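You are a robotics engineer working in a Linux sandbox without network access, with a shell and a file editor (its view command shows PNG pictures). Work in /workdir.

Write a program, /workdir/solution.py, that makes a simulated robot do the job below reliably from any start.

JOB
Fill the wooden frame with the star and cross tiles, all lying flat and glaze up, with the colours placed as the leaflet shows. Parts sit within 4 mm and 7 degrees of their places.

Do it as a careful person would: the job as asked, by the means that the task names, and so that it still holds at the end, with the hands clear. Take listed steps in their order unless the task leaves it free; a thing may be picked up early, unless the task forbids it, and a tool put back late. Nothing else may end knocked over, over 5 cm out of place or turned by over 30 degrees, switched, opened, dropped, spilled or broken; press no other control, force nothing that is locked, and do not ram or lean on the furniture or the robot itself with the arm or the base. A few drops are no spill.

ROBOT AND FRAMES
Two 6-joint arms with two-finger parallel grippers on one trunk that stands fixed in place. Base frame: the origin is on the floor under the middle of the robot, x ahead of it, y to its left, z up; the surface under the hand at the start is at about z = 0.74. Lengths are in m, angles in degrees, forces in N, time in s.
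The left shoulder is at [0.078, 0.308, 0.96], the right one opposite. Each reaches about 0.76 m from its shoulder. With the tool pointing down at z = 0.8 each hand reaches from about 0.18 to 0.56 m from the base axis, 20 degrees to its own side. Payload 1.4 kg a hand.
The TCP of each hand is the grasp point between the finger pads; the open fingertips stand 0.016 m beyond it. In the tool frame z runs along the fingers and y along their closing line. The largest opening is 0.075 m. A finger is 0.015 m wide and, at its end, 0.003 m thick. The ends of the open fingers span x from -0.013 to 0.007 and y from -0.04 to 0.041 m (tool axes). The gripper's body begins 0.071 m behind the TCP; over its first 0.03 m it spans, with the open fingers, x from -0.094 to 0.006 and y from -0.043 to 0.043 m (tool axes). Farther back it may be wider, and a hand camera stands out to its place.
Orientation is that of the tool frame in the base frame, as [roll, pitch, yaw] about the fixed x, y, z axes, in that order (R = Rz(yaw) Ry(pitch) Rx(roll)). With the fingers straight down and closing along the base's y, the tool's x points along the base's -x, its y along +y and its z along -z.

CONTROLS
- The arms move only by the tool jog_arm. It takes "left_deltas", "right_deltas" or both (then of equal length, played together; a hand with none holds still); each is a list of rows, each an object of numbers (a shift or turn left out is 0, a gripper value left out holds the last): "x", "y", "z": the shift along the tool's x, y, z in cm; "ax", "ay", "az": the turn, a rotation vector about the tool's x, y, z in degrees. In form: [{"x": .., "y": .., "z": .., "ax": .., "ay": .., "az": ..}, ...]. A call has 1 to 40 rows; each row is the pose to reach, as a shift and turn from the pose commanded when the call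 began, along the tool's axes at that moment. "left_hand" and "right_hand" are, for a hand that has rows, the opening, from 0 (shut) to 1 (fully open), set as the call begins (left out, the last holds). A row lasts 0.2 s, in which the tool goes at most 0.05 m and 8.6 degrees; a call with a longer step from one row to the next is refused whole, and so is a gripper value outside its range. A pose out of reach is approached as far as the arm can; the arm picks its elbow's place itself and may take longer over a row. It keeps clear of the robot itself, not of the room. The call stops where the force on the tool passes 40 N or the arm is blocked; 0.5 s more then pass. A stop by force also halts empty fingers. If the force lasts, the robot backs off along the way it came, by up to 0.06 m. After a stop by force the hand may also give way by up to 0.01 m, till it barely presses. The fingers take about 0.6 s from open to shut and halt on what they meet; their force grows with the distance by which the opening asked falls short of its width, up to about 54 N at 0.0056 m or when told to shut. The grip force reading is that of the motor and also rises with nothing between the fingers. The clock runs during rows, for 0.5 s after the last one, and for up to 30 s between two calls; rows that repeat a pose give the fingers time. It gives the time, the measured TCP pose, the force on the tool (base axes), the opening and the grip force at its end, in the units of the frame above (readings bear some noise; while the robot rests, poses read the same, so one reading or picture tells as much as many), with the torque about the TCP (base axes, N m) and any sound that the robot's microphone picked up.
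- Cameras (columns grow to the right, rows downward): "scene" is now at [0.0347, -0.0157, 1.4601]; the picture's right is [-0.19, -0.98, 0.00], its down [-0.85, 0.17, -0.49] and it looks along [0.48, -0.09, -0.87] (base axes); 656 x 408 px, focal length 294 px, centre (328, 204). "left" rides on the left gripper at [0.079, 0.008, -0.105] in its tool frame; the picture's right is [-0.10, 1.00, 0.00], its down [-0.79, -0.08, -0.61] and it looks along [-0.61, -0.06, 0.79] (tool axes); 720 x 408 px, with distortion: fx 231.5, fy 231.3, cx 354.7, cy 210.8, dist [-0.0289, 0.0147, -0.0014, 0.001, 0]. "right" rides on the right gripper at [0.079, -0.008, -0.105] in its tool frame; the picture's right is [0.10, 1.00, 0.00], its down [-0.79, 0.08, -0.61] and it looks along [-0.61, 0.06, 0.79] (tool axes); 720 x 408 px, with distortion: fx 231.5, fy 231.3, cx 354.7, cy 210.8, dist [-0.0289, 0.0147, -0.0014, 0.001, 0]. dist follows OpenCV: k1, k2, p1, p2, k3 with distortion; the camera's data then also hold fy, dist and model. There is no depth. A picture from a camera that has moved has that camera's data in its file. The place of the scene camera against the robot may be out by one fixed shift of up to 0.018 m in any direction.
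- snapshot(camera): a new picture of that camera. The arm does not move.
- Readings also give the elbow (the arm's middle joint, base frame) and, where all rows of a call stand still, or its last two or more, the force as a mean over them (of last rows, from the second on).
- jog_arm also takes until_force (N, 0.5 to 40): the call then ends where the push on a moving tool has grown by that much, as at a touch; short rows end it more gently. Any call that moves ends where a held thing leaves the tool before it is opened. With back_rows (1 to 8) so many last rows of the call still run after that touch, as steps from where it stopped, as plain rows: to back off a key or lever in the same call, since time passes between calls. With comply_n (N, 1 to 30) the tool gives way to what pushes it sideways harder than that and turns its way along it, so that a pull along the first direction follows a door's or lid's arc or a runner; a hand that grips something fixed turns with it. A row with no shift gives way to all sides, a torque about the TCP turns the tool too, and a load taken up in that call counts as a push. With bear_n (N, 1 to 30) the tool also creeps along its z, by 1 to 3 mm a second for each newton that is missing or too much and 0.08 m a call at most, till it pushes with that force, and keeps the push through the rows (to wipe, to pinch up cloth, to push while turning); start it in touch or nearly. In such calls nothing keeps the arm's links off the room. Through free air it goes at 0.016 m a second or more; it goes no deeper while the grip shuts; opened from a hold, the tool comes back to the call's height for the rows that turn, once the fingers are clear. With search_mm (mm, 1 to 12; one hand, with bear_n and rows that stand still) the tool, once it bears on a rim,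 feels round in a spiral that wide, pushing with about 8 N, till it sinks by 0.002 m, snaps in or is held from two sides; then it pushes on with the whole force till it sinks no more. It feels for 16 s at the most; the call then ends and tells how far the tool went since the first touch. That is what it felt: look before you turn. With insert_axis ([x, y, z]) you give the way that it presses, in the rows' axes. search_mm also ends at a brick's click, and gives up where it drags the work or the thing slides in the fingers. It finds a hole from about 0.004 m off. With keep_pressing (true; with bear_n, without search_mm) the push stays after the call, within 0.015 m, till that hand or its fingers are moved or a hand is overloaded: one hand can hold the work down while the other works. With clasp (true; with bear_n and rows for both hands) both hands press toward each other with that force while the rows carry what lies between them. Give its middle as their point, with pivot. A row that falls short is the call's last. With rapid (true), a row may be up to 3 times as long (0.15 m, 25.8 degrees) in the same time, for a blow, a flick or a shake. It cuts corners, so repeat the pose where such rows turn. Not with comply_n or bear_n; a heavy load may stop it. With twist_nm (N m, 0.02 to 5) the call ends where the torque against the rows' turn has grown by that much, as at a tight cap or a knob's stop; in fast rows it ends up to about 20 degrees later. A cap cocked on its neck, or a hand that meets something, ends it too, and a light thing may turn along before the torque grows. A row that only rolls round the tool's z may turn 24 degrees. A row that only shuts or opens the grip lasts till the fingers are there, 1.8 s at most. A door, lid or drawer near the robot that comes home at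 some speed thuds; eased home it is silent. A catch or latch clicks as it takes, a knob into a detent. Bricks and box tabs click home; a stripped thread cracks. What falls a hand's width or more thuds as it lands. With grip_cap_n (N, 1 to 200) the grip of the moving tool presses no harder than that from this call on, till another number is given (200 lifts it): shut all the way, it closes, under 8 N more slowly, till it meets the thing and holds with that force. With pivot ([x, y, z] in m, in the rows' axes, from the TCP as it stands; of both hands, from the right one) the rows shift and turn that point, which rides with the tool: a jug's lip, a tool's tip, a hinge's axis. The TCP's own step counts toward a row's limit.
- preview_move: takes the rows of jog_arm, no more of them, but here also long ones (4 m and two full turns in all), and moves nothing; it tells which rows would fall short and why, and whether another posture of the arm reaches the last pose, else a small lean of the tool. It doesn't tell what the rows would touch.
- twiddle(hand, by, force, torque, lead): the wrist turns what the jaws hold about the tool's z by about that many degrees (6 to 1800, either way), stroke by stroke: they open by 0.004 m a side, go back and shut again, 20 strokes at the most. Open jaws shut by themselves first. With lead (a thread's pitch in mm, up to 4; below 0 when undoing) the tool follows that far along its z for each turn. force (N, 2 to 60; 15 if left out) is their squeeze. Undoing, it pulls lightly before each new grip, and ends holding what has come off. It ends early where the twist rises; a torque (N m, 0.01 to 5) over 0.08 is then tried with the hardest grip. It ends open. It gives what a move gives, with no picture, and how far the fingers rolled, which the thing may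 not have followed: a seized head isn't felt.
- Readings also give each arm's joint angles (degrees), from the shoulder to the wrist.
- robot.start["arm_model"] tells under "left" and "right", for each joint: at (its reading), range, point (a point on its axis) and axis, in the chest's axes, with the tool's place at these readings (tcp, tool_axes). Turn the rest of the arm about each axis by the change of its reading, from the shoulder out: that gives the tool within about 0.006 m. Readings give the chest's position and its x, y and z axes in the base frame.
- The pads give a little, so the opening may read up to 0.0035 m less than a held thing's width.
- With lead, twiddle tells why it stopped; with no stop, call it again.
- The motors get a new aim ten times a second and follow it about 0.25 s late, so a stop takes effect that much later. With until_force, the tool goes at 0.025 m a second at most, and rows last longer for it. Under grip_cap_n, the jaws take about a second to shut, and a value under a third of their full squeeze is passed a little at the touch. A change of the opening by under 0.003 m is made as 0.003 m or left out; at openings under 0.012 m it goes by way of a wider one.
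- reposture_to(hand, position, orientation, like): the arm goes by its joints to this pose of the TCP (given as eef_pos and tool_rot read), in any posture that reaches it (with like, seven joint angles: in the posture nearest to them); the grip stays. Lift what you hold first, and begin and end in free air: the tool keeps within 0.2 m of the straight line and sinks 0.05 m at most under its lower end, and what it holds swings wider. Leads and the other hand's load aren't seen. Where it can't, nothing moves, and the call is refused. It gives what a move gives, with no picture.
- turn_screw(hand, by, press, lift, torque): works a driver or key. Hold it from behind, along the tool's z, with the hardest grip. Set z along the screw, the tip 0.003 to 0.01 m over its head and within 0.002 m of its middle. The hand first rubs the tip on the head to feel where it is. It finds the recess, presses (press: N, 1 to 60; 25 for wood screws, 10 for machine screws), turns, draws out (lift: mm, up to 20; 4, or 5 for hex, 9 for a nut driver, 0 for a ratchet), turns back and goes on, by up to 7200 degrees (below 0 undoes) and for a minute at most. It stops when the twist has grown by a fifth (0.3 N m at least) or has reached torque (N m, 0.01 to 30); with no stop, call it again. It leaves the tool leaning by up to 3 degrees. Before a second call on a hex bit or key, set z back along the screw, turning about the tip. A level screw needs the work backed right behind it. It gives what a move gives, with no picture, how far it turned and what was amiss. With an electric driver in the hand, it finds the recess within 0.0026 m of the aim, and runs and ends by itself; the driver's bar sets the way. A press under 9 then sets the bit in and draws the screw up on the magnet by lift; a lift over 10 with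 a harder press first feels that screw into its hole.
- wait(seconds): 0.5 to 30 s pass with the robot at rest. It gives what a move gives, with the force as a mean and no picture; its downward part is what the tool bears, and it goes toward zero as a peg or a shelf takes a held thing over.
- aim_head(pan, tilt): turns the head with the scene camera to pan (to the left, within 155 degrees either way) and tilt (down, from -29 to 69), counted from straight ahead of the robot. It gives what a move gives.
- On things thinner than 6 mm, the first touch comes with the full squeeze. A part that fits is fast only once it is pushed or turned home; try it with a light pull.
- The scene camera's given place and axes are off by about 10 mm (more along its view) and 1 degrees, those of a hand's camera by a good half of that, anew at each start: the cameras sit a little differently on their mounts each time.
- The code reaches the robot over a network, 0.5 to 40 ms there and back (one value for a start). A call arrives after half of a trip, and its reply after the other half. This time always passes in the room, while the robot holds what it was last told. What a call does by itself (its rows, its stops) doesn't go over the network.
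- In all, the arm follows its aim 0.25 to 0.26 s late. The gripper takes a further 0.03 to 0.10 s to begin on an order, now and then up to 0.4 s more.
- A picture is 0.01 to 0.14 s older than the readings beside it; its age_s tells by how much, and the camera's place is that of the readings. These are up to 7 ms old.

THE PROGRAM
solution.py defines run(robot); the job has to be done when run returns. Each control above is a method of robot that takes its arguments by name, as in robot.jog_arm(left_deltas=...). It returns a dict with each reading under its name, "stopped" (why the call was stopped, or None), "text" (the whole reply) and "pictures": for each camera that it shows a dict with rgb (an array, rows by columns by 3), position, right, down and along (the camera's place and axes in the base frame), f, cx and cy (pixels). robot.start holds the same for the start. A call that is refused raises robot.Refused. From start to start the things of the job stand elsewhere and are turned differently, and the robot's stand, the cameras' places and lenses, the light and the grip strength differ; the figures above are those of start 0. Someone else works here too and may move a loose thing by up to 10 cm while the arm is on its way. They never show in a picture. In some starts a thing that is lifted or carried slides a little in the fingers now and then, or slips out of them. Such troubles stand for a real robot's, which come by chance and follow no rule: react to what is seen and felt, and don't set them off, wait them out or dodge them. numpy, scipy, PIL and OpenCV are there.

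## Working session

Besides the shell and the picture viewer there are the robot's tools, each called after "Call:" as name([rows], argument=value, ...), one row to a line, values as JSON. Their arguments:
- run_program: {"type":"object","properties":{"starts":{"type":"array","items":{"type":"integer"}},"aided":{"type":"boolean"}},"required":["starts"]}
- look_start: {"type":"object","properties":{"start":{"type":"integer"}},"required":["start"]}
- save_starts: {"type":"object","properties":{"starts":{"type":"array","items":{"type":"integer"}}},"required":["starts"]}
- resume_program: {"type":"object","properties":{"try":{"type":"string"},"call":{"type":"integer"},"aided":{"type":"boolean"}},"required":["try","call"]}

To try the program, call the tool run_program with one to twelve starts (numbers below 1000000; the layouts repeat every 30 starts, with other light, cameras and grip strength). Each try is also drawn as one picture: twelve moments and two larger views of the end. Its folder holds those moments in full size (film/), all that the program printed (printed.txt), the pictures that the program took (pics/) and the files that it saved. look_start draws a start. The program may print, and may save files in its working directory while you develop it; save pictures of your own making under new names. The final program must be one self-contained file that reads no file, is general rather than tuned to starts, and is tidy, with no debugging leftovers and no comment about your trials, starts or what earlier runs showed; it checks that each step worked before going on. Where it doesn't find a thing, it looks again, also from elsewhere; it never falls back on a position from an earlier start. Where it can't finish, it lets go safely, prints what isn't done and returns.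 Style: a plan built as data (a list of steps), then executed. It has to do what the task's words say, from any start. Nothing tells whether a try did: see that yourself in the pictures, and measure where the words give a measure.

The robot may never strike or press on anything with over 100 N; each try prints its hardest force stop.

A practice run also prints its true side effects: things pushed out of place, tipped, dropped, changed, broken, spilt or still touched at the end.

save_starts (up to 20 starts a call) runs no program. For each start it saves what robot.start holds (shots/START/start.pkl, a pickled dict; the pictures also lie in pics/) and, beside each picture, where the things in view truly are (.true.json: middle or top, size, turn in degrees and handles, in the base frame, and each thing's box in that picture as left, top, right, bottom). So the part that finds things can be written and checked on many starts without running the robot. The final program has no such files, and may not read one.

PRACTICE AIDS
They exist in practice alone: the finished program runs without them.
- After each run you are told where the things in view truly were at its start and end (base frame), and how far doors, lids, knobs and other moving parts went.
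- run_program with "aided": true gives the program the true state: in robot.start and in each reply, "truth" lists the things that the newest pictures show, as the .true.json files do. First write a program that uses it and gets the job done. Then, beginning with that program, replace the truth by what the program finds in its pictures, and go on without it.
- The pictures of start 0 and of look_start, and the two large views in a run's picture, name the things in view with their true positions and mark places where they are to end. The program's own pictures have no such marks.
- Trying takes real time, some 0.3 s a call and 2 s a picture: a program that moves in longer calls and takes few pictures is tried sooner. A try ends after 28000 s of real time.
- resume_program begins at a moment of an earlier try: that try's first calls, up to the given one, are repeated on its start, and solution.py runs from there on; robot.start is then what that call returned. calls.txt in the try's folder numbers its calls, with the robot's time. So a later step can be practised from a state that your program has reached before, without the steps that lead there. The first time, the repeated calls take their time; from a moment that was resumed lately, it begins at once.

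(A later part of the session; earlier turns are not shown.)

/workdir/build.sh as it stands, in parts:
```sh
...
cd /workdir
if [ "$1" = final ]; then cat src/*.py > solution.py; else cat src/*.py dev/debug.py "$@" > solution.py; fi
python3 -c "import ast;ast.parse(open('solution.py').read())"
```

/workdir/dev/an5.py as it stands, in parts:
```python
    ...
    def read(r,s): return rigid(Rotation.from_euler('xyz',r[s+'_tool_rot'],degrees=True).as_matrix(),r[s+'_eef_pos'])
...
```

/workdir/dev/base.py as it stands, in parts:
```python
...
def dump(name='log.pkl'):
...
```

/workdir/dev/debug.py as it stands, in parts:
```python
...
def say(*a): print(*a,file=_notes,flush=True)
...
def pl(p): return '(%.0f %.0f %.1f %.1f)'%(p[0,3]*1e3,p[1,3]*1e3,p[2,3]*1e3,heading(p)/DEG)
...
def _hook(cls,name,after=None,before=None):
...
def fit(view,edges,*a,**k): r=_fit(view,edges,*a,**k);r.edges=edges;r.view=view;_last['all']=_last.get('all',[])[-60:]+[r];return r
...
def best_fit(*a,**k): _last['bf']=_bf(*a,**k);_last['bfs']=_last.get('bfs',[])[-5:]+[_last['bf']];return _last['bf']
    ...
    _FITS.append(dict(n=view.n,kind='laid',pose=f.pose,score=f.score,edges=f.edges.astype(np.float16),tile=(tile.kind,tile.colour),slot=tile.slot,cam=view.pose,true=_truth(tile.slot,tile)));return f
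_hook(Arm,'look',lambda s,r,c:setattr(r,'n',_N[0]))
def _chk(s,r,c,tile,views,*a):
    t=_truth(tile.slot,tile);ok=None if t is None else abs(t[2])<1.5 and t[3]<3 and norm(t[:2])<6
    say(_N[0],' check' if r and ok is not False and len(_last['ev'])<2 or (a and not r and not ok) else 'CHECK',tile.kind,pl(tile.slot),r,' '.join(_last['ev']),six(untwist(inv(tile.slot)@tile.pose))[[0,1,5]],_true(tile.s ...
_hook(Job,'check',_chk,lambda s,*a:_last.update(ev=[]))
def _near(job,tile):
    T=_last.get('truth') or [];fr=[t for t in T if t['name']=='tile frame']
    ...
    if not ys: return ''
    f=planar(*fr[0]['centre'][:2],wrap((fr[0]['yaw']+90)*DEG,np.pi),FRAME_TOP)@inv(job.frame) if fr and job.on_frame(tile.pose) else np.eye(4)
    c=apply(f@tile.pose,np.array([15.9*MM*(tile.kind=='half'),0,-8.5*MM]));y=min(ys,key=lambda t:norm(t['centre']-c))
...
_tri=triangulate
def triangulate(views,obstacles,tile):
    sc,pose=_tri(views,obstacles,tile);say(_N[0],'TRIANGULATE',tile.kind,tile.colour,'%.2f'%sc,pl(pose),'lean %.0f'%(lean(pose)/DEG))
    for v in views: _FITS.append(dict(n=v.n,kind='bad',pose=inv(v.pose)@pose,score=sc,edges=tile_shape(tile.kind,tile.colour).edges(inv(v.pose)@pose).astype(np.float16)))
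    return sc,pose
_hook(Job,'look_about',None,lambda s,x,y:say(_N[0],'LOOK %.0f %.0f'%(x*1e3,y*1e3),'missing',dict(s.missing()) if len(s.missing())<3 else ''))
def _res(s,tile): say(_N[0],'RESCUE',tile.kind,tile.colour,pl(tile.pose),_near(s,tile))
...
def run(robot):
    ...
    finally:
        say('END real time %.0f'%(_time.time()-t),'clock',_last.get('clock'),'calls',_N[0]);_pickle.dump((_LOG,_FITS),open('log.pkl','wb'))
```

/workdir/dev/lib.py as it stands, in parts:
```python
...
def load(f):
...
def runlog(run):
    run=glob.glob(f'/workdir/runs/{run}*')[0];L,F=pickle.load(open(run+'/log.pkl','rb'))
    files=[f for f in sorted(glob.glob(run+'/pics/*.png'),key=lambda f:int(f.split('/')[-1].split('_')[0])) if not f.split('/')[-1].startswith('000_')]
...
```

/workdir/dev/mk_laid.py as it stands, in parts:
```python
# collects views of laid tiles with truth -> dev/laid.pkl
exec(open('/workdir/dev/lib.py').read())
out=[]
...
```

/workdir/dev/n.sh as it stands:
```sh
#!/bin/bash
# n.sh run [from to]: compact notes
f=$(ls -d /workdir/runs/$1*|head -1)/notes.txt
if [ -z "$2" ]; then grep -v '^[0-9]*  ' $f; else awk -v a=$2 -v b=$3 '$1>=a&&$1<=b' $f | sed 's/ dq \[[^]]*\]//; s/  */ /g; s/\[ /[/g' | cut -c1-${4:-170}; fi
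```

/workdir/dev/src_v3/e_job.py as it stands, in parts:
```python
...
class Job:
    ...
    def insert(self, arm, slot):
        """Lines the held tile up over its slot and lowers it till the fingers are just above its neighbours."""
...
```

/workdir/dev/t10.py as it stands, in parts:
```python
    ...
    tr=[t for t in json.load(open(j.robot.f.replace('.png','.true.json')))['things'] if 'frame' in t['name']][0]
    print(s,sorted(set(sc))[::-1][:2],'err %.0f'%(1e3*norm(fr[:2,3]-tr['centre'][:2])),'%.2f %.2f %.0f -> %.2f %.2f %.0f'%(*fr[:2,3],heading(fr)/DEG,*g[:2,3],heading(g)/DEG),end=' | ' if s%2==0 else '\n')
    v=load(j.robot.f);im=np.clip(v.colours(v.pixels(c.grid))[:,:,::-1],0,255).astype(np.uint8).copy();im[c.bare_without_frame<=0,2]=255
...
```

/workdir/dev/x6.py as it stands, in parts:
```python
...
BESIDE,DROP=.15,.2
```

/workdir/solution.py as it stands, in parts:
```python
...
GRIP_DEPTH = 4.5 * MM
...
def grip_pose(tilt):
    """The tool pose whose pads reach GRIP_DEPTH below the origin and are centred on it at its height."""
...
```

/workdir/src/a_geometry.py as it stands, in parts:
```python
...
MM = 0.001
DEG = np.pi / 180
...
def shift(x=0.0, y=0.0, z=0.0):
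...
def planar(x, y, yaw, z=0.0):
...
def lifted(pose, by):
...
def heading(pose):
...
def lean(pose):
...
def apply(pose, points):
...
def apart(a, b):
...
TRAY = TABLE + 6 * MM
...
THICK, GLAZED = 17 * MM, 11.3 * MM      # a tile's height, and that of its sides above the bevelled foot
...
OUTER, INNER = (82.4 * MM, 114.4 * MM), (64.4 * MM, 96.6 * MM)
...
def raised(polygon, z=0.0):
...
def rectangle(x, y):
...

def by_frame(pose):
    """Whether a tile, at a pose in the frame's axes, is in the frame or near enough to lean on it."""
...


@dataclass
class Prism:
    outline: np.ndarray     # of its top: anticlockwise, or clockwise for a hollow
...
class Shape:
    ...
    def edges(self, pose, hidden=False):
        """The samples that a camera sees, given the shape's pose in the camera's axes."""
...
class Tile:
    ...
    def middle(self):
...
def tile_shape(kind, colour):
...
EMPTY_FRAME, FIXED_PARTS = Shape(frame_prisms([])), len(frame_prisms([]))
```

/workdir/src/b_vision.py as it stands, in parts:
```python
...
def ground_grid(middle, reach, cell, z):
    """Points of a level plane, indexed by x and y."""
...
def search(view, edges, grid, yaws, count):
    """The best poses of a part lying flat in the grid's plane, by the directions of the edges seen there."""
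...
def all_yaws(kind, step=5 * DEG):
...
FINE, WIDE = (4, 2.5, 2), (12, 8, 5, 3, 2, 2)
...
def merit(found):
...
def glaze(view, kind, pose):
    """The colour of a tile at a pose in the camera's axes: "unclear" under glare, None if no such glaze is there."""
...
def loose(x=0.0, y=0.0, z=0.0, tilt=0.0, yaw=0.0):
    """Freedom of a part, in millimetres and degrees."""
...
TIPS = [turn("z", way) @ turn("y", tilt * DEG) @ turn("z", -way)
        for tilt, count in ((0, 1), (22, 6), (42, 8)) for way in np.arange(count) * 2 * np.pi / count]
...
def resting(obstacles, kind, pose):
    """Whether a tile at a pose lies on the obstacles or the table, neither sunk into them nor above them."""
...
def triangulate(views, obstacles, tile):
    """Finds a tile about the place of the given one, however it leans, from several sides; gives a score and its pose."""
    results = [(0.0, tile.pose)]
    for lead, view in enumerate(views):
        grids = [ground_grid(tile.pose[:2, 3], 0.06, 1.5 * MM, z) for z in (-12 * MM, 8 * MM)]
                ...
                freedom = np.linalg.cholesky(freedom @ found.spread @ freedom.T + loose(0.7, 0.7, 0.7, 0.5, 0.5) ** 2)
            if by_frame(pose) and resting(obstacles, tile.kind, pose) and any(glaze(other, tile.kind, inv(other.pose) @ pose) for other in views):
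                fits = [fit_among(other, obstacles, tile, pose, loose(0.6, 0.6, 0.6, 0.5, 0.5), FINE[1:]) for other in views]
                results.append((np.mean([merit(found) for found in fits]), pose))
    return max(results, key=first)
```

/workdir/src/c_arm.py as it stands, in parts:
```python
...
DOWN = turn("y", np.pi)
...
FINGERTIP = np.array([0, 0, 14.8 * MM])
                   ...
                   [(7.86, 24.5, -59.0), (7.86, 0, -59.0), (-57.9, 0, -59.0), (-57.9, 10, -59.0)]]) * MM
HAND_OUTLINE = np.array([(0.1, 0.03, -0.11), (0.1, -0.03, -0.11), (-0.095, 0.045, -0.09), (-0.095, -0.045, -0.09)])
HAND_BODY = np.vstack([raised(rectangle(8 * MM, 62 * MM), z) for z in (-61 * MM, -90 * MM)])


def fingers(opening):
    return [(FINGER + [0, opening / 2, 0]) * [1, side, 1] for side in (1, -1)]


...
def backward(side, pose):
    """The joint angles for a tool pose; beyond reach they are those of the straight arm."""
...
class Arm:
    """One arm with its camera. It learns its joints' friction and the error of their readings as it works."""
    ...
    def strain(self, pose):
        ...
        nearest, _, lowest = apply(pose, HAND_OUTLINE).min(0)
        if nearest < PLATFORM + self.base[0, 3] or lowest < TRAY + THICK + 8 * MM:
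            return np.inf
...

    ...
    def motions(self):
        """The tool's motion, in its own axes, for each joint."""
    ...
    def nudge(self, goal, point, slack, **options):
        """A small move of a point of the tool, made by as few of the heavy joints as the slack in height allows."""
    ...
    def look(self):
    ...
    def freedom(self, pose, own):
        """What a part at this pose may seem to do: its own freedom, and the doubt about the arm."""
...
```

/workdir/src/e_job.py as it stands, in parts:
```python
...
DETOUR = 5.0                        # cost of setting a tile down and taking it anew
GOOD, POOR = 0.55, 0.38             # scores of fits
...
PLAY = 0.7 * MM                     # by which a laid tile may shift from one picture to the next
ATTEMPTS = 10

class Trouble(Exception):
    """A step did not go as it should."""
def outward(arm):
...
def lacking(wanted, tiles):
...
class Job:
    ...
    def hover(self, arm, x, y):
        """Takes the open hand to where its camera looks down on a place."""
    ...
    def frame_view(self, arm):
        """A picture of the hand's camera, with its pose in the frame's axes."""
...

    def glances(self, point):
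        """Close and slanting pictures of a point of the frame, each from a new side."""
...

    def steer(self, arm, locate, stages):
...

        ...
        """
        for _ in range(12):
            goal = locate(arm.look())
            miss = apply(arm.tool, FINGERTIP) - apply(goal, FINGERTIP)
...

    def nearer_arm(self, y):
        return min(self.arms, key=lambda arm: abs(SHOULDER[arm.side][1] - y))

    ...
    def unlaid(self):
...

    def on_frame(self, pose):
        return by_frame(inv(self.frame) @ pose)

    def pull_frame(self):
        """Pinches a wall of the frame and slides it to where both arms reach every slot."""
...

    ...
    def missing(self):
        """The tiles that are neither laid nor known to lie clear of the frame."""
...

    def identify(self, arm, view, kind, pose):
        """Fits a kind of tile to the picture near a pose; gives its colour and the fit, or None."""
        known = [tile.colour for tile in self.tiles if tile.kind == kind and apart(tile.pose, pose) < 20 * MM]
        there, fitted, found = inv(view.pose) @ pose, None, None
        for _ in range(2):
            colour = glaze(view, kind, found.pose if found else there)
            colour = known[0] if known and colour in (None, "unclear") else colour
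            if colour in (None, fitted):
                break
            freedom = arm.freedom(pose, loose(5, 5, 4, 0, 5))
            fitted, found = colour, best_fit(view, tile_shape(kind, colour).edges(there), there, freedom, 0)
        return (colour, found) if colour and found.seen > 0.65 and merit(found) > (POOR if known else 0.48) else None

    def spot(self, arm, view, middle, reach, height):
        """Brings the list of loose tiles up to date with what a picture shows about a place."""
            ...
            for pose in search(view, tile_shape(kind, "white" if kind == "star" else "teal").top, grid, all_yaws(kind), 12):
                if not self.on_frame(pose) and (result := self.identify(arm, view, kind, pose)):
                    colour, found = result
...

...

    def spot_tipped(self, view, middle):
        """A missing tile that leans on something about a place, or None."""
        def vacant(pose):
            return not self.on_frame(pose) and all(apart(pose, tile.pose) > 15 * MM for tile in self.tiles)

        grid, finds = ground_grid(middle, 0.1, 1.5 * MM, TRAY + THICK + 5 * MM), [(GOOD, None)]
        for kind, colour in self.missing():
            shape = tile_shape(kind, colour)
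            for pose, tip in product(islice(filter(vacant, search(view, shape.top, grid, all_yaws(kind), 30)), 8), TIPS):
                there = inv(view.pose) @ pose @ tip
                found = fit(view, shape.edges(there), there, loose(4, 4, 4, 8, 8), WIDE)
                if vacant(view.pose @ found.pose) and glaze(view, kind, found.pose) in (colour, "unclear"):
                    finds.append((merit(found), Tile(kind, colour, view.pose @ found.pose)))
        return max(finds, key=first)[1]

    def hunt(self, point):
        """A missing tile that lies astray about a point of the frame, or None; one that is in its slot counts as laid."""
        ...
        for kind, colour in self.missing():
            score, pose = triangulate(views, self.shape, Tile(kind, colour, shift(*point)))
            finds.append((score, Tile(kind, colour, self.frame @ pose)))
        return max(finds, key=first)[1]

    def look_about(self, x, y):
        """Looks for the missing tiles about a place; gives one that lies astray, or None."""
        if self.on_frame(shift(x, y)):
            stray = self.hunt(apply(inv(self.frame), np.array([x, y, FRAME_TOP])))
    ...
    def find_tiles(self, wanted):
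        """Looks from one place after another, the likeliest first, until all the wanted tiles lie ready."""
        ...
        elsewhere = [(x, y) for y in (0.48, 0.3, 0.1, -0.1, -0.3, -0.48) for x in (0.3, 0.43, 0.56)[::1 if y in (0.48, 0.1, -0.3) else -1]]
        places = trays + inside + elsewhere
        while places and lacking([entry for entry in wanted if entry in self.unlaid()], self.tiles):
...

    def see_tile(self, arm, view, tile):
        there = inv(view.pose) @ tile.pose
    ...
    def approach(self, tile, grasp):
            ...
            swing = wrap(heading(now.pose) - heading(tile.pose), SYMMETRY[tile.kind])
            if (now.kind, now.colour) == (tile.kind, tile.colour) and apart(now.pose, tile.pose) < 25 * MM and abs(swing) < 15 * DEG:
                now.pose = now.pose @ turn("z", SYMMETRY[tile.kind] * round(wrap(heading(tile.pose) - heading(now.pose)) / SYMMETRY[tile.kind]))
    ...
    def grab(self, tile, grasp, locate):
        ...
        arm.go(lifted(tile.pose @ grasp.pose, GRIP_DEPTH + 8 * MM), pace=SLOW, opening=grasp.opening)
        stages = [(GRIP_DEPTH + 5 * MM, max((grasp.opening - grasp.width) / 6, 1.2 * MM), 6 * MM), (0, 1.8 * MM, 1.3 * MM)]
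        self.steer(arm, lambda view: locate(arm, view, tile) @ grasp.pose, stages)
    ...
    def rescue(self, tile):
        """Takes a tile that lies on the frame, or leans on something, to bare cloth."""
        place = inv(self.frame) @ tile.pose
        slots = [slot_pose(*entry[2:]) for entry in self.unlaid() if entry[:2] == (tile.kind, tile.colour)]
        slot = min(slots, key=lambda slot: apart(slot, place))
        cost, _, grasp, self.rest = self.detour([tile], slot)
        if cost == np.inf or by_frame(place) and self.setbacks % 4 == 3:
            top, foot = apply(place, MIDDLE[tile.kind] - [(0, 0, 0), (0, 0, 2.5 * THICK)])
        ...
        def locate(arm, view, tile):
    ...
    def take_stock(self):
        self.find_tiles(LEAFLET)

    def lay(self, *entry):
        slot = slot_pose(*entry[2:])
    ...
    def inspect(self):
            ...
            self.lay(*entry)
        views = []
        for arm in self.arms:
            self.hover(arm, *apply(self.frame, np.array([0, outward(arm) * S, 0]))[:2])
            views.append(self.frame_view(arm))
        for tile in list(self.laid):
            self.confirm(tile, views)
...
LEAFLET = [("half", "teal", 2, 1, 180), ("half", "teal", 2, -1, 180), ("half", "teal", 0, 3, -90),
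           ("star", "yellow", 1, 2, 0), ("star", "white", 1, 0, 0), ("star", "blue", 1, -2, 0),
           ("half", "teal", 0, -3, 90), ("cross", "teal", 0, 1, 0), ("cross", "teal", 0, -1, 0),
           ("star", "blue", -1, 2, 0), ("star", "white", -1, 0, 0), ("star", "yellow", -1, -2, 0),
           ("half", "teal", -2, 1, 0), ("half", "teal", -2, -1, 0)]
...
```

View /workdir/dev/a.png

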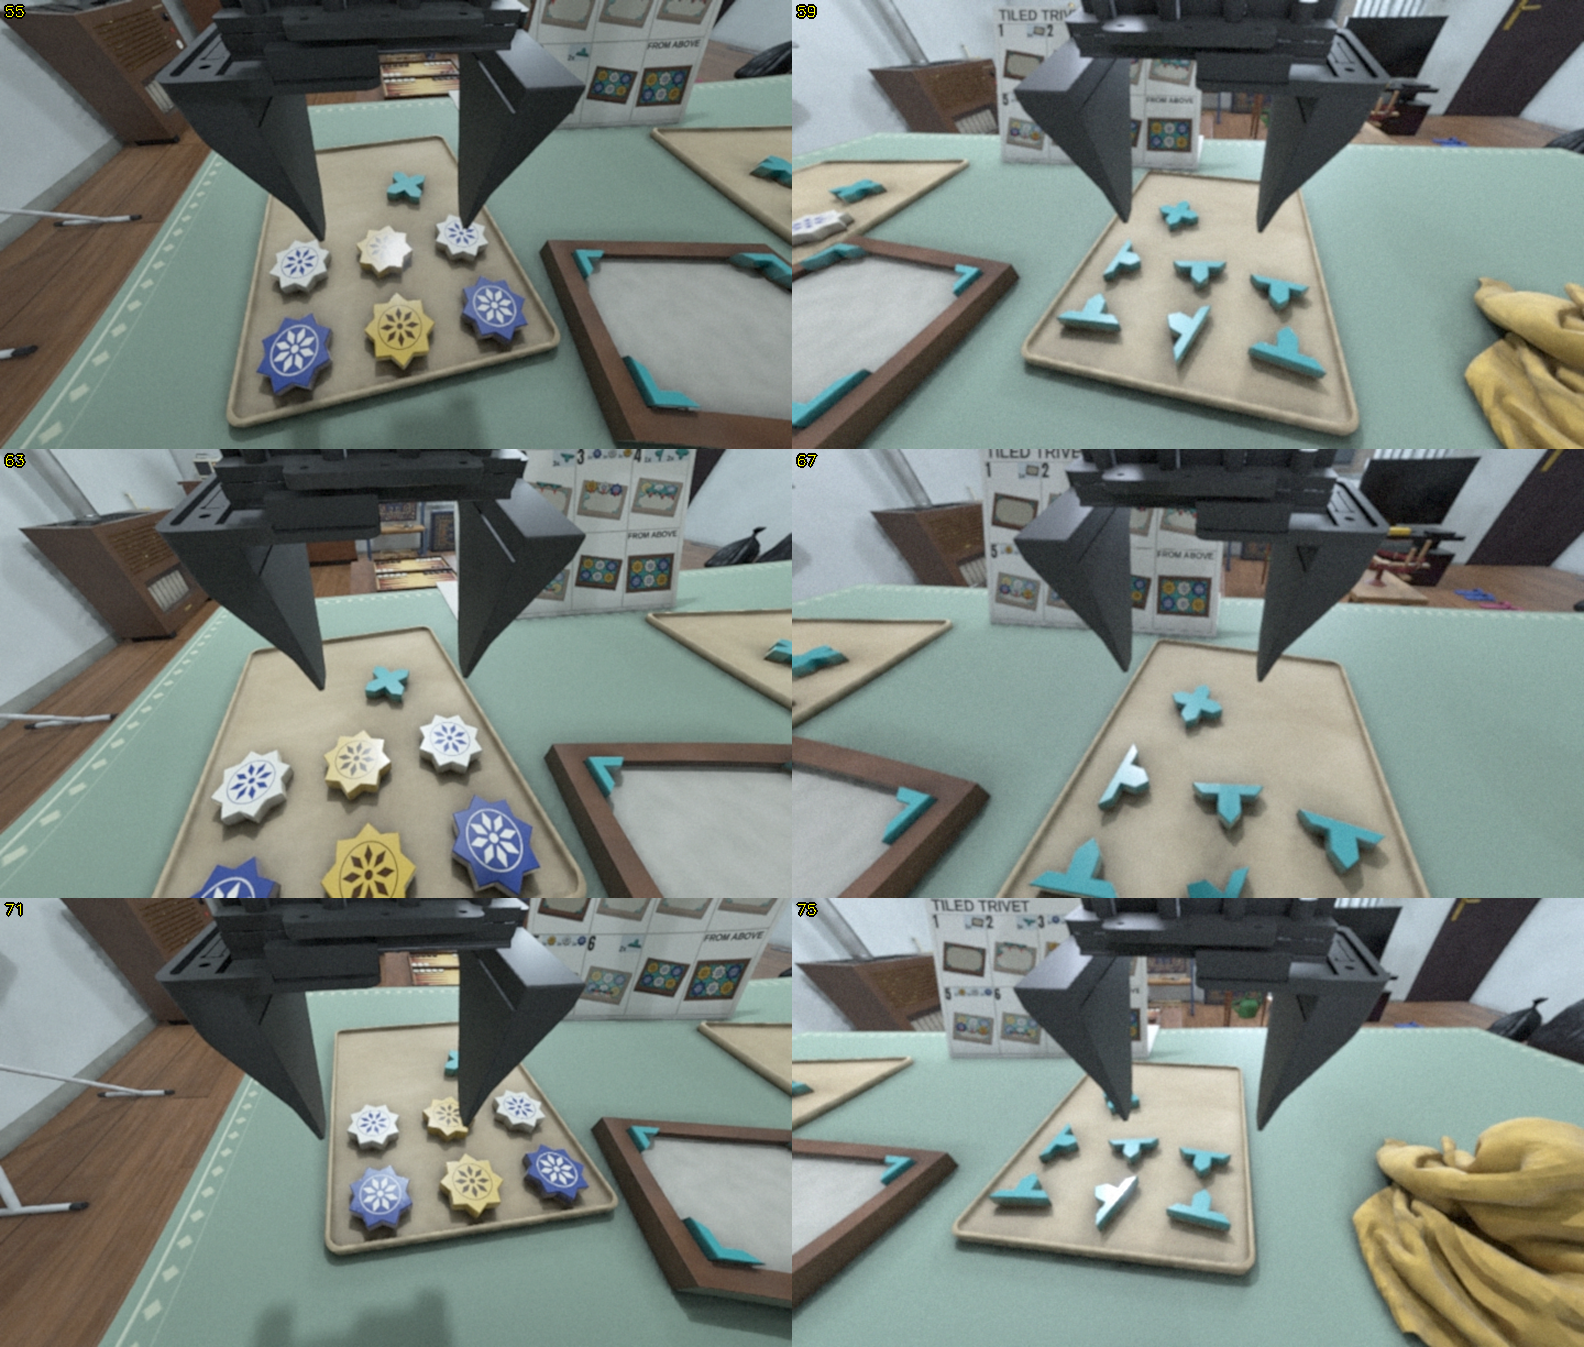

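```bash
cd /workdir; cat > dev/replay.py <<'EOF'
exec(open('/workdir/dev/lib.py').read())
class FakeRobot:
    def __init__(s,start): s.start=start
    def reposture_to(s,**k): return s.start
def arm_at(L,F,P,n):
    """the arm as it was at snapshot n, with the view"""
    side='left' if 'left' in P[n] else 'right'
    a=Arm(FakeRobot(L[n][2]),side);f=[f for f in F if f.get('side')==side and f['n']<=n and f.get('cam') is not None and 'tool' in f][-1]
    b=Arm(FakeRobot(L[f['n']][2]),side);a.error=backward(side,f['tool'])-b.joints;a.camera=f['cam']
    sp=np.linalg.solve(a.motions(),loose(2,2,2,.7,.7));a.doubt=sp@sp.T
    v=load(P[n]);a.picture=lambda:v;return a,a.look()
def truths(L,n):
    out=[]
    for t in L[n][2].get('truth') or []:
        if 'star' in t['name']: out.append(('star',t['name'].split()[0],t))
        elif 'cross' in t['name']: out.append(('half' if 'half' in t['name'] else 'cross','teal',t))
    return out
def job_for(arm,frame):
    j=Job.__new__(Job);j.frame=frame;j.tiles=[];j.laid=[];j.shape=EMPTY_FRAME;j.setbacks=0;j.arms=(arm,);return j
EOF
cat > dev/t40.py <<'EOF'
exec(open('/workdir/dev/replay.py').read())
L,F,P=runlog(sys.argv[1])
for n in map(int,sys.argv[2].split(',')):
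    arm,v=arm_at(L,F,P,n);mid=np.array(eval(sys.argv[3]))*MM;kind=sys.argv[4]
    grid=ground_grid(mid,.2,1.5*MM,TRAY+THICK);j=job_for(arm,planar(0,0,0))
    for k,pose in enumerate(search(v,tile_shape(kind,'white' if kind=='star' else 'teal').top,grid,all_yaws(kind),40)):
        if apart(pose,shift(*mid))<.035:
            there=inv(v.pose)@pose;c=glaze(v,kind,there);col='teal' if kind!='star' else c or 'unclear'
            f=best_fit(v,tile_shape(kind,col).edges(there),there,arm.freedom(pose,loose(5,5,4,0,5)),0)
            print(n,k,(pose[:2,3]*1e3).round(),round(heading(pose)/DEG),c,glaze(v,kind,f.pose),'%.2f %.2f'%(merit(f),f.seen))
EOF
python3 dev/t40.py 026_start23 59,75 "(378,-333)" half; for r in 7 2; do grep " spot" runs/026_start$r/notes.txt | head -6 | sed 's/ [-0-9.]* [-0-9.]*)/)/g' | cut -c1-130; done
```

```text
89  spot 7 sw(576 268) sw(570 90) sb(486 92) sy(575 179) su(488 183) sb(492 273) ct(675 127)
93  spot 14 ht(480 -549) ct(660 -421) ht(491 -368) ht(568 -365) ht(577 -464) ht(496 -471) ht(564 -553) sw(576 268) sw(570 90) sb(4
97  spot 14 sw(572 90) sw(578 267) su(491 182) sy(578 179) sb(489 92) ct(682 129) ht(480 -549) ct(660 -421) ht(491 -368) ht(568 -3
101  spot 14 ht(481 -549) ht(576 -362) ht(490 -368) ct(669 -419) ht(581 -463) ht(569 -554) ht(498 -471) sw(572 90) sw(578 267) su(
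105  spot 14 sw(579 269) sb(490 93) sb(496 272) su(492 183) sy(580 179) ct(679 128) ht(481 -549) ht(576 -362) ht(490 -368) ct(669 
109  spot 14 ht(477 -552) ht(483 -373) ht(494 -472) ht(577 -362) ht(562 -553) ht(578 -465) sw(579 269) sb(490 93) sb(496 272) su(4
79  spot 6 sw(550 126) sw(538 304) sb(466 119) sb(453 299) su(545 215) ct(653 173)
83  spot 10 ct(618 -349) ht(439 -487) ht(527 -489) ht(533 -397) sw(550 126) sw(538 304) sb(466 119) sb(453 299) su(545 215) ct(653
87  spot 11 sw(552 124) sw(539 302) su(547 213) su(461 207) sb(468 117) ct(656 172) sb(455 297) ct(618 -349) ht(439 -487) ht(527 -
91  spot 12 ht(452 -409) ct(622 -347) ht(538 -397) ht(530 -488) ht(441 -486) sw(552 124) sw(539 302) su(547 213) su(461 207) sb(46
95  spot 12 sw(540 303) su(463 208) sb(470 117) sw(552 126) sb(457 298) sy(548 214) ct(652 172) ht(452 -409) ct(622 -347) ht(538 -
99  spot 14 ht(446 -493) ht(457 -413) ht(533 -297) ht(443 -312) ht(533 -491) ht(544 -398) sw(540 303) su(463 208) sb(470 117) sw(5Traceback (most recent call last):
  File "/workdir/dev/t40.py", line 4, in <module>
    arm,v=arm_at(L,F,P,n);mid=np.array(eval(sys.argv[3]))*MM;kind=sys.argv[4]
          ~~~~~~^^^^^^^^^
  File "<string>", line 8, in arm_at
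  File "<string>", line 603, in __init__
  File "<string>", line 627, in note
KeyError: 'right_tool_rot'
```

```bash
cd /workdir; python3 - <<'EOF'
p='dev/replay.py';s=open(p).read()
s=s.replace("def arm_at(","def state(L,n):\n    return [l[2] for l in L[:n+1] if 'left_tool_rot' in l[2]][-1]\ndef arm_at(")
s=s.replace("FakeRobot(L[n][2])","FakeRobot(state(L,n))").replace("FakeRobot(L[f['n']][2])","FakeRobot(state(L,f['n']))")
open(p,'w').write(s)
EOF
python3 dev/t40.py 026_start23 59,75 "(378,-333)" half;python3 dev/t40.py 026_start2 83 "(444,-408)" half;python3 dev/t40.py 026_start2 83,91 "(443,-312)" half; rm -f dev/a.png; HIDE=frame python3 dev/ov.py 026_start2 3 1.3 150,100,550,300 79 83 87 91 95 99
```

```text
59 1 [ 364. -329.] 65 None teal 0.58 1.00
75 0 [ 363. -329.] 65 None None 0.57 1.00
83 32 [ 442. -437.] 50 None teal 0.46 0.57
83 36 [ 432. -435.] -140 None teal 0.28 1.00Traceback (most recent call last):
  File "/workdir/dev/t40.py", line 4, in <module>
    arm,v=arm_at(L,F,P,n);mid=np.array(eval(sys.argv[3]))*MM;kind=sys.argv[4]
          ~~~~~~^^^^^^^^^
  File "<string>", line 9, in arm_at
KeyError: 91
```

View /workdir/dev/a.png

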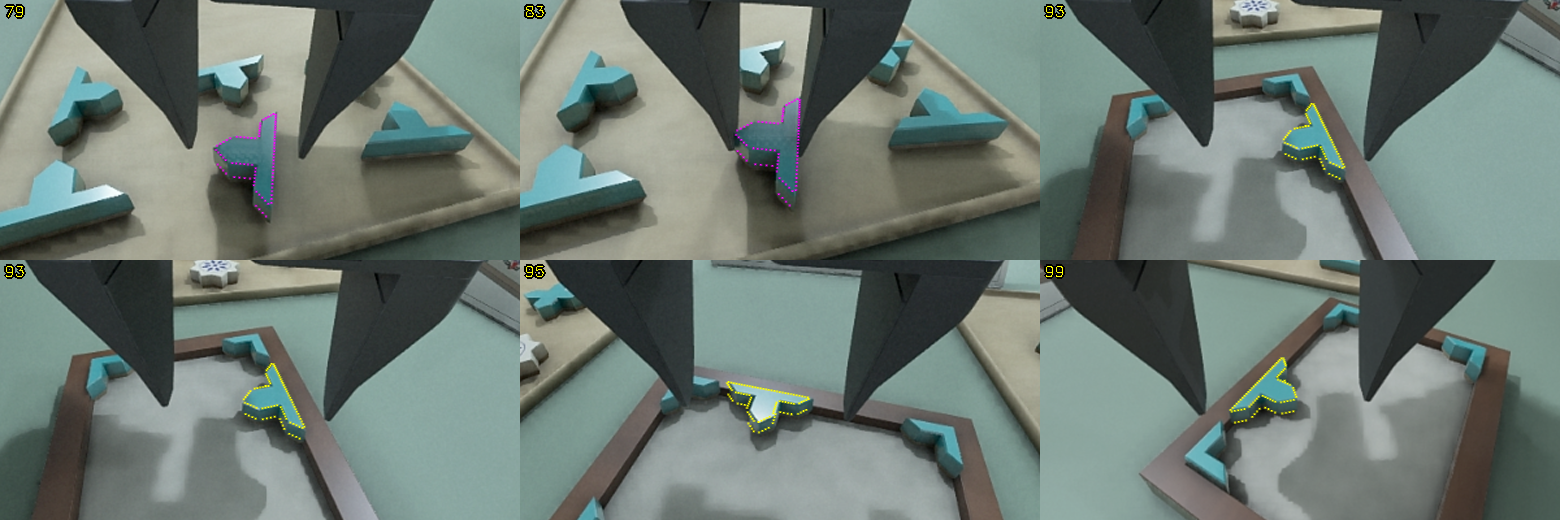

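```bash
cd /workdir; sed -i "s|run=glob.glob(f'/workdir/runs/{run}\*')\[0\]|run=sorted(glob.glob(f'/workdir/runs/{run}*'))[0]|" dev/lib.py
for x in "13 263" "13 307" "7 337" "28 170" "2 628"; do set -- $x; echo "== $x"; awk -v n=$2 '$1<=n' runs/026_start$1/notes.txt | grep " spot\|SET DOWN" | tail -2 | sed 's/\.[0-9]//g' | cut -c1-250; done; dev/n.sh 026_start2 597 622 150 | grep -v move | head -16;  dev/n.sh 026_start2 608 612 250 | grep move
```

```text
== 13 263
261  spot 9 sb(373 159 757 31) sb(403 443 765 22) sy(469 381 768 18) ct(565 321 765 13) sw(483 471 765 5) ht(460 -274 757 -170) ht(447 -363 755 176) ht(374 -169 760 5) ct(551 -213 762 80)
263  spot 8 sb(403 443 765 22) sy(469 381 768 18) ct(565 321 765 13) sw(483 471 765 5) ht(460 -274 757 -170) ht(447 -363 755 176) ht(374 -169 760 5) ct(551 -213 762 80)
== 13 307
284  spot 9 sw(481 476 764 5) sb(402 450 762 22) sy(473 388 759 18) sb(370 159 756 32) ct(563 322 761 12) ht(460 -274 757 -170) ht(447 -363 755 176) ht(374 -169 760 5) ct(551 -213 762 80)
307  spot 8 ht(352 -191 758 5) ht(452 -282 753 -169) sw(481 476 764 5) sy(473 388 759 18) sb(370 159 756 32) ct(563 322 761 12) ht(447 -363 755 176) ct(551 -213 762 80)
== 7 337
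304  spot 10 sw(572 291 764 9) ct(664 149 761 16) sy(569 202 761 23) sb(477 115 762 -2) ct(663 -403 755 77) ht(571 -446 755 -173) ht(479 -536 765 -8) ht(562 -553 762 173) sb(496 272 761 18) sw(572 90 764 5)
337  spot 9 sy(562 204 759 23) sb(480 296 759 17) ct(664 149 761 16) sb(477 115 762 -2) ct(663 -403 755 77) ht(571 -446 755 -173) ht(479 -536 765 -8) ht(562 -553 762 173) sw(572 90 764 5)
== 28 170
162 SET DOWN (260 200 757 -150)
170  spot 12 sb(380 264 759 33) ht(259 202 753 -150) ht(473 -328 759 -170) ct(562 -280 762 80) ht(461 -419 760 176) ht(384 -243 760 5) sw(464 250 763 40) sw(499 425 765 1) sy(399 355 761 27) sb(417 443 760 8) sy(483 337 762 14) ct(572 273 758 8)
== 2 628
597  spot 10 ct(613 -342 763 80) ht(523 -396 762 -170) sw(540 147 762 11) sy(536 236 759 30) ct(640 201 757 25) sb(392 200 769 15) ht(520 -482 759 175) su(585 566 758 3) su(463 561 756 3) su(235 559 769 -0)
628  spot 10 ht(530 -390 763 -171) ct(620 -341 766 80) sw(540 147 762 11) sy(536 236 759 30) ct(640 201 757 25) sb(392 200 769 15) ht(520 -482 759 175) su(585 566 758 3) su(463 561 756 3) su(235 559 769 -0)
597 spot 10 ct(613 -342 763.7 80.0) ht(523 -396 762.4 -170.1) sw(540 147 762.2 11.7) sy(536 236 759.3 30.5) ct(640 201 757.4 25.5) sb(392 200 769.1 15
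597 GRAB right cross teal (613 -342 763.7 80.0) tilt 20 w 18 op 38 cost 1.9
599 tile (612 -341 764.0 79.9) sc 0.61 seen 0.82 OFF [-0.1 -1.6 13.3 -0.2 -0.0 -0.2]
601 tile (612 -341 764.2 79.6) sc 0.64 seen 0.74 OFF [0.0 -4.2 4.9 -0.5 -0.2 0.5]
603 tile (612 -341 764.5 79.3) sc 0.65 seen 0.74 OFF [0.2 -5.0 4.3 -0.6 -0.2 0.4]
605 tile (612 -341 764.9 79.1) sc 0.61 seen 0.75 OFF [0.2 -5.5 3.6 -0.7 -0.4 0.1]
607 tile (613 -340 764.9 79.1) sc 0.63 seen 0.72 OFF [0.2 -4.4 3.4 -0.5 -0.7 -0.4]
609 tile (613 -340 764.8 79.3) sc 0.62 seen 0.72 OFF [0.2 -4.2 3.5 -0.4 -0.7 -0.6]
611 tile (613 -340 764.6 79.4) sc 0.65 seen 0.72 OFF [0.4 -3.4 3.6 0.1 -0.6 0.1]
613 tile (613 -341 764.6 79.4) sc 0.65 seen 0.72 OFF [0.5 -3.8 3.3 0.2 -0.5 -0.1]
615 tile (613 -341 764.6 79.4) sc 0.63 seen 0.72 OFF [0.4 -3.6 3.2 0.5 -0.6 0.1]
617 tile (613 -340 765.0 79.2) sc 0.63 seen 0.72 OFF [0.5 -3.3 3.3 -1.0 -0.4 0.0]
619 tile (613 -341 764.2 79.3) sc 0.66 seen 0.72 OFF [0.4 -2.7 3.6 -0.8 -0.4 -0.0]
621 tile (613 -341 764.1 79.2) sc 0.64 seen 0.72 OFF [0.4 -2.7 3.5 -0.6 -0.3 0.1]
622 TROUBLE in steer the fingers did not get down to their place sc 0.64
608 move r 3 want [0.0 0.3 0.0 0.8 -0.1 -0.4] err [-0.0 -0.3 -0.0 -0.7 0.1 0.3] rtz [4.4 -0.2 3.2] bias [0.1 1.1 -0.5 1.6 -0.2 -0.2]
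610 move r 3 want [0.0 0.3 0.0 0.7 -0.1 -0.6] err [-0.1 0.1 -0.8 0.1 -0.1 -0.2] rtz [4.0 -0.4 3.2] bias [0.1 1.1 0.1 1.6 -0.1 -0.1]
612 move r 3 want [0.0 0.4 0.0 0.5 0.0 0.1] err [-0.0 -0.2 -0.2 -0.3 0.2 -0.0] rtz [3.3 -0.9 3.3] bias [0.1 1.2 0.4 1.7 -0.2 -0.1]
```

```bash
cd /workdir; dev/n.sh 026_start28 601 660 230 | grep -v "move\|held" | sed 's/frame ([^)]*) b([^)]*)//; s/seen [0-9.]*//' | head -32; dev/n.sh 026_start16 672 690 150 | grep -v "move\|spot\|frame"
```

```text
601 spot 1 ht(450 -416 757.3 177.0)
601 GRAB right half teal (450 -416 757.3 177.0) tilt 0 w 31 op 51 cost 0.7
603 tile (451 -417 757.1 177.2) sc 0.77  OFF [0.4 -0.5 13.3 -0.1 0.2 0.2]
605 tile (451 -417 757.7 177.7) sc 0.76  OFF [-1.2 0.8 0.2 0.3 0.6 -0.4]
608 INSERT (-64 -32 0.0 0.0) aside [-0.3 -1.5] q [51 42 93 44 89 -27]
610  sc 0.73  OFF [-1.9 -5.1 37.5 -0.5 0.7 -0.9] miss 6.0 T[-1.7 -7.2 39.5 2.0]
612  sc 0.71  OFF [-0.3 -2.0 22.2 -0.3 0.2 -0.1] miss 2.2 T[-0.1 -4.0 24.5 1.0]
614  sc 0.71  OFF [-0.1 -2.0 15.1 -0.4 0.3 -0.1] miss 2.2 T[0.8 -3.9 16.5 1.0]
616  sc 0.71  OFF [-0.1 -2.0 14.9 -0.6 0.1 0.3] miss 2.2 T[0.8 -3.9 16.5 1.0]
618  sc 0.71  OFF [-1.9 -1.9 17.3 -0.4 0.9 0.3] miss 3.0 T[-1.4 -2.2 16.5 2.0]
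620  sc 0.71  OFF [-0.5 -1.1 20.3 0.3 0.5 0.2] miss 1.2 T[-0.6 -1.0 20.5 2.0]
622  sc 0.72  OFF [1.7 1.5 16.9 0.5 -0.2 -0.1] miss 2.4 T[2.1 1.4 17.5 2.0]
624  sc 0.72  OFF [1.8 1.4 16.9 0.5 -0.3 -0.1] miss 2.4 T[2.1 1.4 17.5 2.0]
626  sc 0.72  OFF [-0.2 -0.2 19.4 0.1 0.3 0.1] miss 0.3 T[0.4 -0.9 19.5 2.0]
628  sc 0.73  OFF [0.7 1.0 16.9 -0.0 -0.1 -0.2] miss 1.3 T[1.1 1.2 17.5 2.0]
630  sc 0.72  OFF [0.8 0.9 16.9 0.0 -0.2 -0.1] miss 1.3 T[1.3 0.2 17.5 2.0]
632  sc 0.72  OFF [0.8 1.0 17.3 -0.4 0.1 -0.1] miss 1.2 T[1.1 1.2 17.5 2.0]
634  sc 0.72  OFF [0.5 0.8 17.0 -0.3 -0.0 0.1] miss 1.0 T[1.3 0.2 17.5 2.0]
636  sc 0.72  OFF [-1.5 -1.3 19.1 -0.8 0.6 -0.1] miss 2.3 T[-1.4 -2.2 18.5 2.0]
638  sc 0.71  OFF [-3.5 -4.0 17.0 -0.7 -0.2 -0.0] miss 5.4 T[-3.1 -4.4 17.5 1.0]
640  sc 0.71  OFF [-3.5 -4.0 17.0 -0.5 -0.3 -0.0] miss 5.4 T[-3.1 -4.4 17.5 1.0]
642  sc 0.72  OFF [-2.2 -0.7 18.4 0.2 -0.4 0.6] miss 2.6 T[-1.6 -1.2 18.5 2.0]
644  sc 0.73  OFF [1.2 -2.3 20.4 0.7 -0.3 -0.3] miss 2.6 T[1.7 -2.7 20.5 3.0]
646  sc 0.74  OFF [0.0 -3.5 16.8 0.5 0.0 -0.1] miss 3.5 T[0.8 -3.9 17.5 2.0]
648  sc 0.73  OFF [0.1 -3.6 16.7 0.3 -0.1 -0.1] miss 3.6 T[0.8 -3.9 17.5 2.0]
650  sc 0.75  OFF [-0.8 -3.2 17.3 0.1 -0.2 -0.2] miss 3.4 T[-0.3 -3.0 17.5 2.0]
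652  sc 0.73  OFF [-0.9 2.3 22.4 1.7 -0.7 0.3] miss 3.0 T[0.0 2.1 22.5 4.0]
654  sc 0.72  OFF [-1.3 1.5 16.8 1.0 -0.5 -0.2] miss 2.1 T[-1.0 1.9 16.5 3.0]
656  sc 0.72  OFF [-1.1 1.5 16.7 1.0 -0.7 -0.2] miss 2.0 T[-1.0 1.9 16.5 3.0]
658  sc 0.71  OFF [-1.8 -3.0 18.3 -0.4 -0.5 0.1] miss 3.6 T[-1.3 -3.1 17.5 2.0]
659 TROUBLE in enter the tile does not go into its slot sc 0.71
673 RESCUE cross teal (472 -411 773.8 90.3) err [113.5 -447.8 1.9] tilt 46 true 0
676 SURVEY (350 5 775.0 -8.0)
676 DETOUR 11.0
679 tile (474 -412 771.7 87.4) sc 0.59 seen 1.00 OFF [6.4 79.8 12.1 -44.2 -16.6 -40.8]
679 GRAB right cross teal (474 -412 771.7 87.4) tilt 40 w 18 op 38 cost 3.5
680 !!! stopped in row 28 (right hand): the force on the tool passed its limit at 41 N (the readings are from after the stop); the commanded pose is n
682 TROUBLE in see_tile the tile is not where it was sc 0.02
689 SURVEY (350 5 775.0 -8.0)
689 WORK PLACE (340 5 775.0 -8.0)
689 LOOK 472 -411 missing {('cross', 'teal'): 1}
```

```bash
cd /workdir; python3 - <<'EOF'
def sub(a,b):
    global s
    assert s.count(a)>=1,a
    s=s.replace(a,b,1)
def between(start,end,new):
    global s
    i=s.index(start);j=s.index(end,i);s=s[:i]+new+s[j:]
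p='src/a_geometry.py';s=open(p).read()
between('def by_frame(','@dataclass\nclass Prism','')
open(p,'w').write(s)

p='src/b_vision.py';s=open(p).read()
sub('''however it leans, from several sides; gives a score and its pose."""
    results = [(0.0, tile.pose)]
''','''however it leans, from several sides; gives scores and poses."""
''')
sub('if by_frame(pose) and resting(','if resting(')
sub('''                results.append((np.mean([merit(found) for found in fits]), pose))
    return max(results, key=first)
''','''                yield np.mean([merit(found) for found in fits]), pose
''')
open(p,'w').write(s)

p='src/c_arm.py';s=open(p).read()
between('HAND_OUTLINE =','\n\ndef fingers','''HAND_BODY = np.vstack([raised(rectangle(8 * MM, 62 * MM), z) for z in (-61 * MM, -90 * MM)])
HAND_OUTLINE = np.vstack([HAND_BODY, *([(0.1, 0.03 * side, -0.11), (-0.095, 0.045 * side, -0.08)] for side in (1, -1))])
''')
sub('lowest < TRAY + THICK + 8 * MM:','lowest < TRAY + THICK + 8 * MM or lean(pose @ DOWN) > 50 * DEG:')
open(p,'w').write(s)

p='src/e_job.py';s=open(p).read()
between('        for _ in range(12):\n            goal = locate','    def nearer_arm','''        stage, before = 0, np.inf
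        for _ in range(16):
            goal = locate(arm.look())
            miss = apply(arm.tool, FINGERTIP) - apply(goal, FINGERTIP)
            while norm(miss[:2]) < stages[stage][1] and abs(miss[2] - stages[stage][0]) < stages[stage][2]:
                if (stage := stage + 1) == len(stages):
                    return
                before = np.inf
            if stage and before - miss[2] < 0.7 * MM and miss[2] > stages[stage][0] + 2 * stages[stage][2]:
                stage -= 1      # a finger has landed on something
            before = miss[2]
            arm.nudge(lifted(goal, stages[stage][0]), FINGERTIP, 0.6 * stages[stage][2])
        raise Trouble("the fingers did not get down to their place")

''')
sub('stages = [(GRIP_DEPTH + 5 * MM, max((grasp.opening - grasp.width) / 6, 1.2 * MM), 6 * MM), (0, 1.8 * MM, 1.3 * MM)]',
    'stages = [(GRIP_DEPTH + 6 * MM, max((grasp.opening - grasp.width) / 7, 1.2 * MM), 5 * MM), (0, 1.8 * MM, 1.3 * MM)]')
sub('''    def glances(self, point):''','''    def overview(self):
        """A picture of the whole frame from each hand; it also makes both arms agree on places."""
        views = []
        for arm in self.arms:
            self.hover(arm, *apply(self.frame, np.array([0, outward(arm) * S, 0]))[:2])
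            views.append(self.frame_view(arm))
        return views

    def glances(self, point):''')
sub('''        views = []
        for arm in self.arms:
            self.hover(arm, *apply(self.frame, np.array([0, outward(arm) * S, 0]))[:2])
            views.append(self.frame_view(arm))
        for tile in list''','''        views = self.overview()
        for tile in list''')
sub('''        self.find_tiles(LEAFLET)

''','''        self.overview()
        self.find_tiles(LEAFLET)

''')
between('    def on_frame(','    def pull_frame','''    def near_frame(self, pose, margin):
        return (abs((inv(self.frame) @ pose)[:2, 3]) < np.array(OUTER) + margin).all()

''')
sub('''        there, fitted, found = inv(view.pose) @ pose, None, None
        for _ in range(2):
            colour = glaze(view, kind, found.pose if found else there)
            colour = known[0] if known and colour in (None, "unclear") else colour
            if colour in (None, fitted):
                break
            freedom = arm.freedom(pose, loose(5, 5, 4, 0, 5))
            fitted, found = colour, best_fit(view, tile_shape(kind, colour).edges(there), there, freedom, 0)
''','''        there, freedom, fitted = inv(view.pose) @ pose, arm.freedom(pose, loose(5, 5, 4, 0, 5)), None
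        colour = (glaze(view, kind, there) or "unclear") if kind == "star" else "teal"
        while colour not in (None, fitted) and not (fitted and colour == "unclear"):
            found = best_fit(view, tile_shape(kind, colour).edges(there), there, freedom, 0)
''') if 0 else None
between('    def identify(','    def spot(','''    def vacant(self, tile):
        return all(norm((tile.middle - other.middle)[:2]) > 27 * MM for other in self.tiles)

    def identify(self, arm, view, kind, pose):
        """Fits a kind of tile to the picture near a pose; gives its colour and the fit, or None."""
        known = [tile.colour for tile in self.tiles if tile.kind == kind and apart(tile.pose, pose) < 20 * MM]

        def colour_at(there):
            colour = glaze(view, kind, there)
            return known[0] if known and colour in (None, "unclear") else colour

        def fitted(colour):
            return best_fit(view, tile_shape(kind, colour).edges(there), there, arm.freedom(pose, loose(5, 5, 4, 0, 5)), 0)

        there = inv(view.pose) @ pose
        found = fitted(guess := colour_at(there) or ("unclear" if kind == "star" else "teal"))
        if (colour := colour_at(found.pose)) not in (None, guess):
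            found = fitted(colour)
        return (colour, found) if colour and found.seen > 0.65 and merit(found) > (POOR if known else 0.48) else None

''')
sub('if not self.on_frame(pose) and (result','if not self.near_frame(pose, 15 * MM) and (result')
between('    def spot_tipped(','    def hunt(','''    def spot_tipped(self, view, middle):
        """A missing tile that leans on something about a place, or None."""
        grid, finds = ground_grid(middle, 0.1, 1.5 * MM, TRAY + THICK + 5 * MM), [(GOOD, None)]
        for kind, colour in self.missing():
            shape = tile_shape(kind, colour)
            poses = [pose for pose in search(view, shape.top, grid, all_yaws(kind), 30)
                     if self.vacant(Tile(kind, colour, pose)) and not self.near_frame(pose, 15 * MM)]
            for pose, tip in product(poses[:8], TIPS):
                there = inv(view.pose) @ pose @ tip
                found = fit(view, shape.edges(there), there, loose(4, 4, 4, 8, 8), WIDE)
                if self.vacant(tile := Tile(kind, colour, view.pose @ found.pose)) and glaze(view, kind, found.pose) in (colour, "unclear"):
                    finds.append((merit(found), tile))
        return max(finds, key=first)[1]

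''')
sub('''            score, pose = triangulate(views, self.shape, Tile(kind, colour, shift(*point)))
            finds.append((score, Tile(kind, colour, self.frame @ pose)))
''','''            for score, pose in triangulate(views, self.shape, Tile(kind, colour, shift(*point))):
                if self.vacant(tile := Tile(kind, colour, self.frame @ pose)):
                    finds.append((score, tile))
''')
sub('if self.on_frame(shift(x, y)):','if self.near_frame(shift(x, y), BESIDE):')
between('        places = trays + inside + elsewhere','    def see_tile(','''        places = trays + elsewhere + inside
        while places and lacking([entry for entry in wanted if entry in self.unlaid()], self.tiles):
            if self.hints:
                places.sort(key=lambda place: norm(place - self.hints[0]))
            stray = None
            with suppress(Trouble):
                stray = self.look_about(*(self.hints or places).pop(0))
            if stray:
                self.hints.insert(0, stray.middle[:2])
                self.rescue(stray)
        self.hints = []

''')
sub('apart(now.pose, tile.pose) < 25 * MM','apart(now.pose, tile.pose) < 40 * MM')
sub('''        place = inv(self.frame) @ tile.pose
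        slots =''','''        place, framed = inv(self.frame) @ tile.pose, self.near_frame(tile.pose, BESIDE)
        slots =''')
s=s.replace('by_frame(place)','framed')
sub('ATTEMPTS = 10','BESIDE = 45 * MM                    # within which a tile may lean on the frame\nATTEMPTS = 10')
open(p,'w').write(s)

p='dev/debug.py';s=open(p).read()
sub('job.on_frame(tile.pose)','job.near_frame(tile.pose,BESIDE)')
between('def triangulate(','_hook(Job,\'look_about\'','''def triangulate(views,obstacles,tile):
    r=list(_tri(views,obstacles,tile));sc,pose=max(r,key=first,default=(0,tile.pose));say(_N[0],'TRIANGULATE' if sc>.4 else ' triangulate',tile.kind,tile.colour,'%.2f'%sc,pl(pose),'lean %.0f'%(lean(pose)/DEG))
    for v in views: _FITS.append(dict(n=v.n,kind='bad',pose=inv(v.pose)@pose,score=sc,edges=tile_shape(tile.kind,tile.colour).edges(inv(v.pose)@pose).astype(np.float16)))
    return r
''')
sub("_hook(Arm,'look',lambda s,r,c:setattr(r,'n',_N[0]))","def _lk(s,r,c): r.n=_N[0];_LOOKS[_N[0]]=dict(base=s.base,error=s.error,doubt=s.doubt,camera=s.camera,joints=s.joints,side=s.side,frame=_last['job'].frame)\n_LOOKS={};_hook(Arm,'look',_lk);_hook(Job,'park',None,lambda s,*a:_last.update(job=s))")
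sub("_pickle.dump((_LOG,_FITS),open('log.pkl','wb'))","_pickle.dump((_LOG,_FITS),open('log.pkl','wb'));_pickle.dump(_LOOKS,open('looks.pkl','wb'))")
sub("'CHECK',tile.kind","'CHECK' if not r or ok is False or len(_last['ev'])>3 else ' check',tile.kind")
open(p,'w').write(s)
p='dev/x6.py';s=open(p).read()
s=s.replace('BESIDE','P_BESIDE')
open(p,'w').write(s)
EOF
cat > dev/s.sh <<'EOF'
#!/bin/bash
# s.sh run: the unusual events of each start
for d in /workdir/runs/$1*; do echo "== $(basename $d) looks $(grep -c ' LOOK' $d/notes.txt) $(tail -1 $d/notes.txt)"; grep -v '^[0-9]*  ' $d/notes.txt | grep -v "ROUTE\|SEAT\|INSERT\|SURVEY\|CALIB\|text\|WORK\|GRAB\|LOOK\|^END\|DETOUR\|SET DOWN" | sed 's/  */ /g' | cut -c1-${2:-120} | head -${3:-25}; done
EOF
chmod +x dev/s.sh; ./build.sh; grep -n "on_frame" solution.py; python3 - <<'EOF'
exec(open('/workdir/dev/lib.py').read())
for t in (0,20,40,45): print(t,apply(lifted(grip_pose(t*DEG),TRAY+THICK),HAND_OUTLINE)[:,2].min()-(TRAY+THICK+8*MM))
EOF
```

```text
0 0.06361000000000006
20 0.056908530486795894
40 0.02180508545773996
45 0.008486929265616783
```

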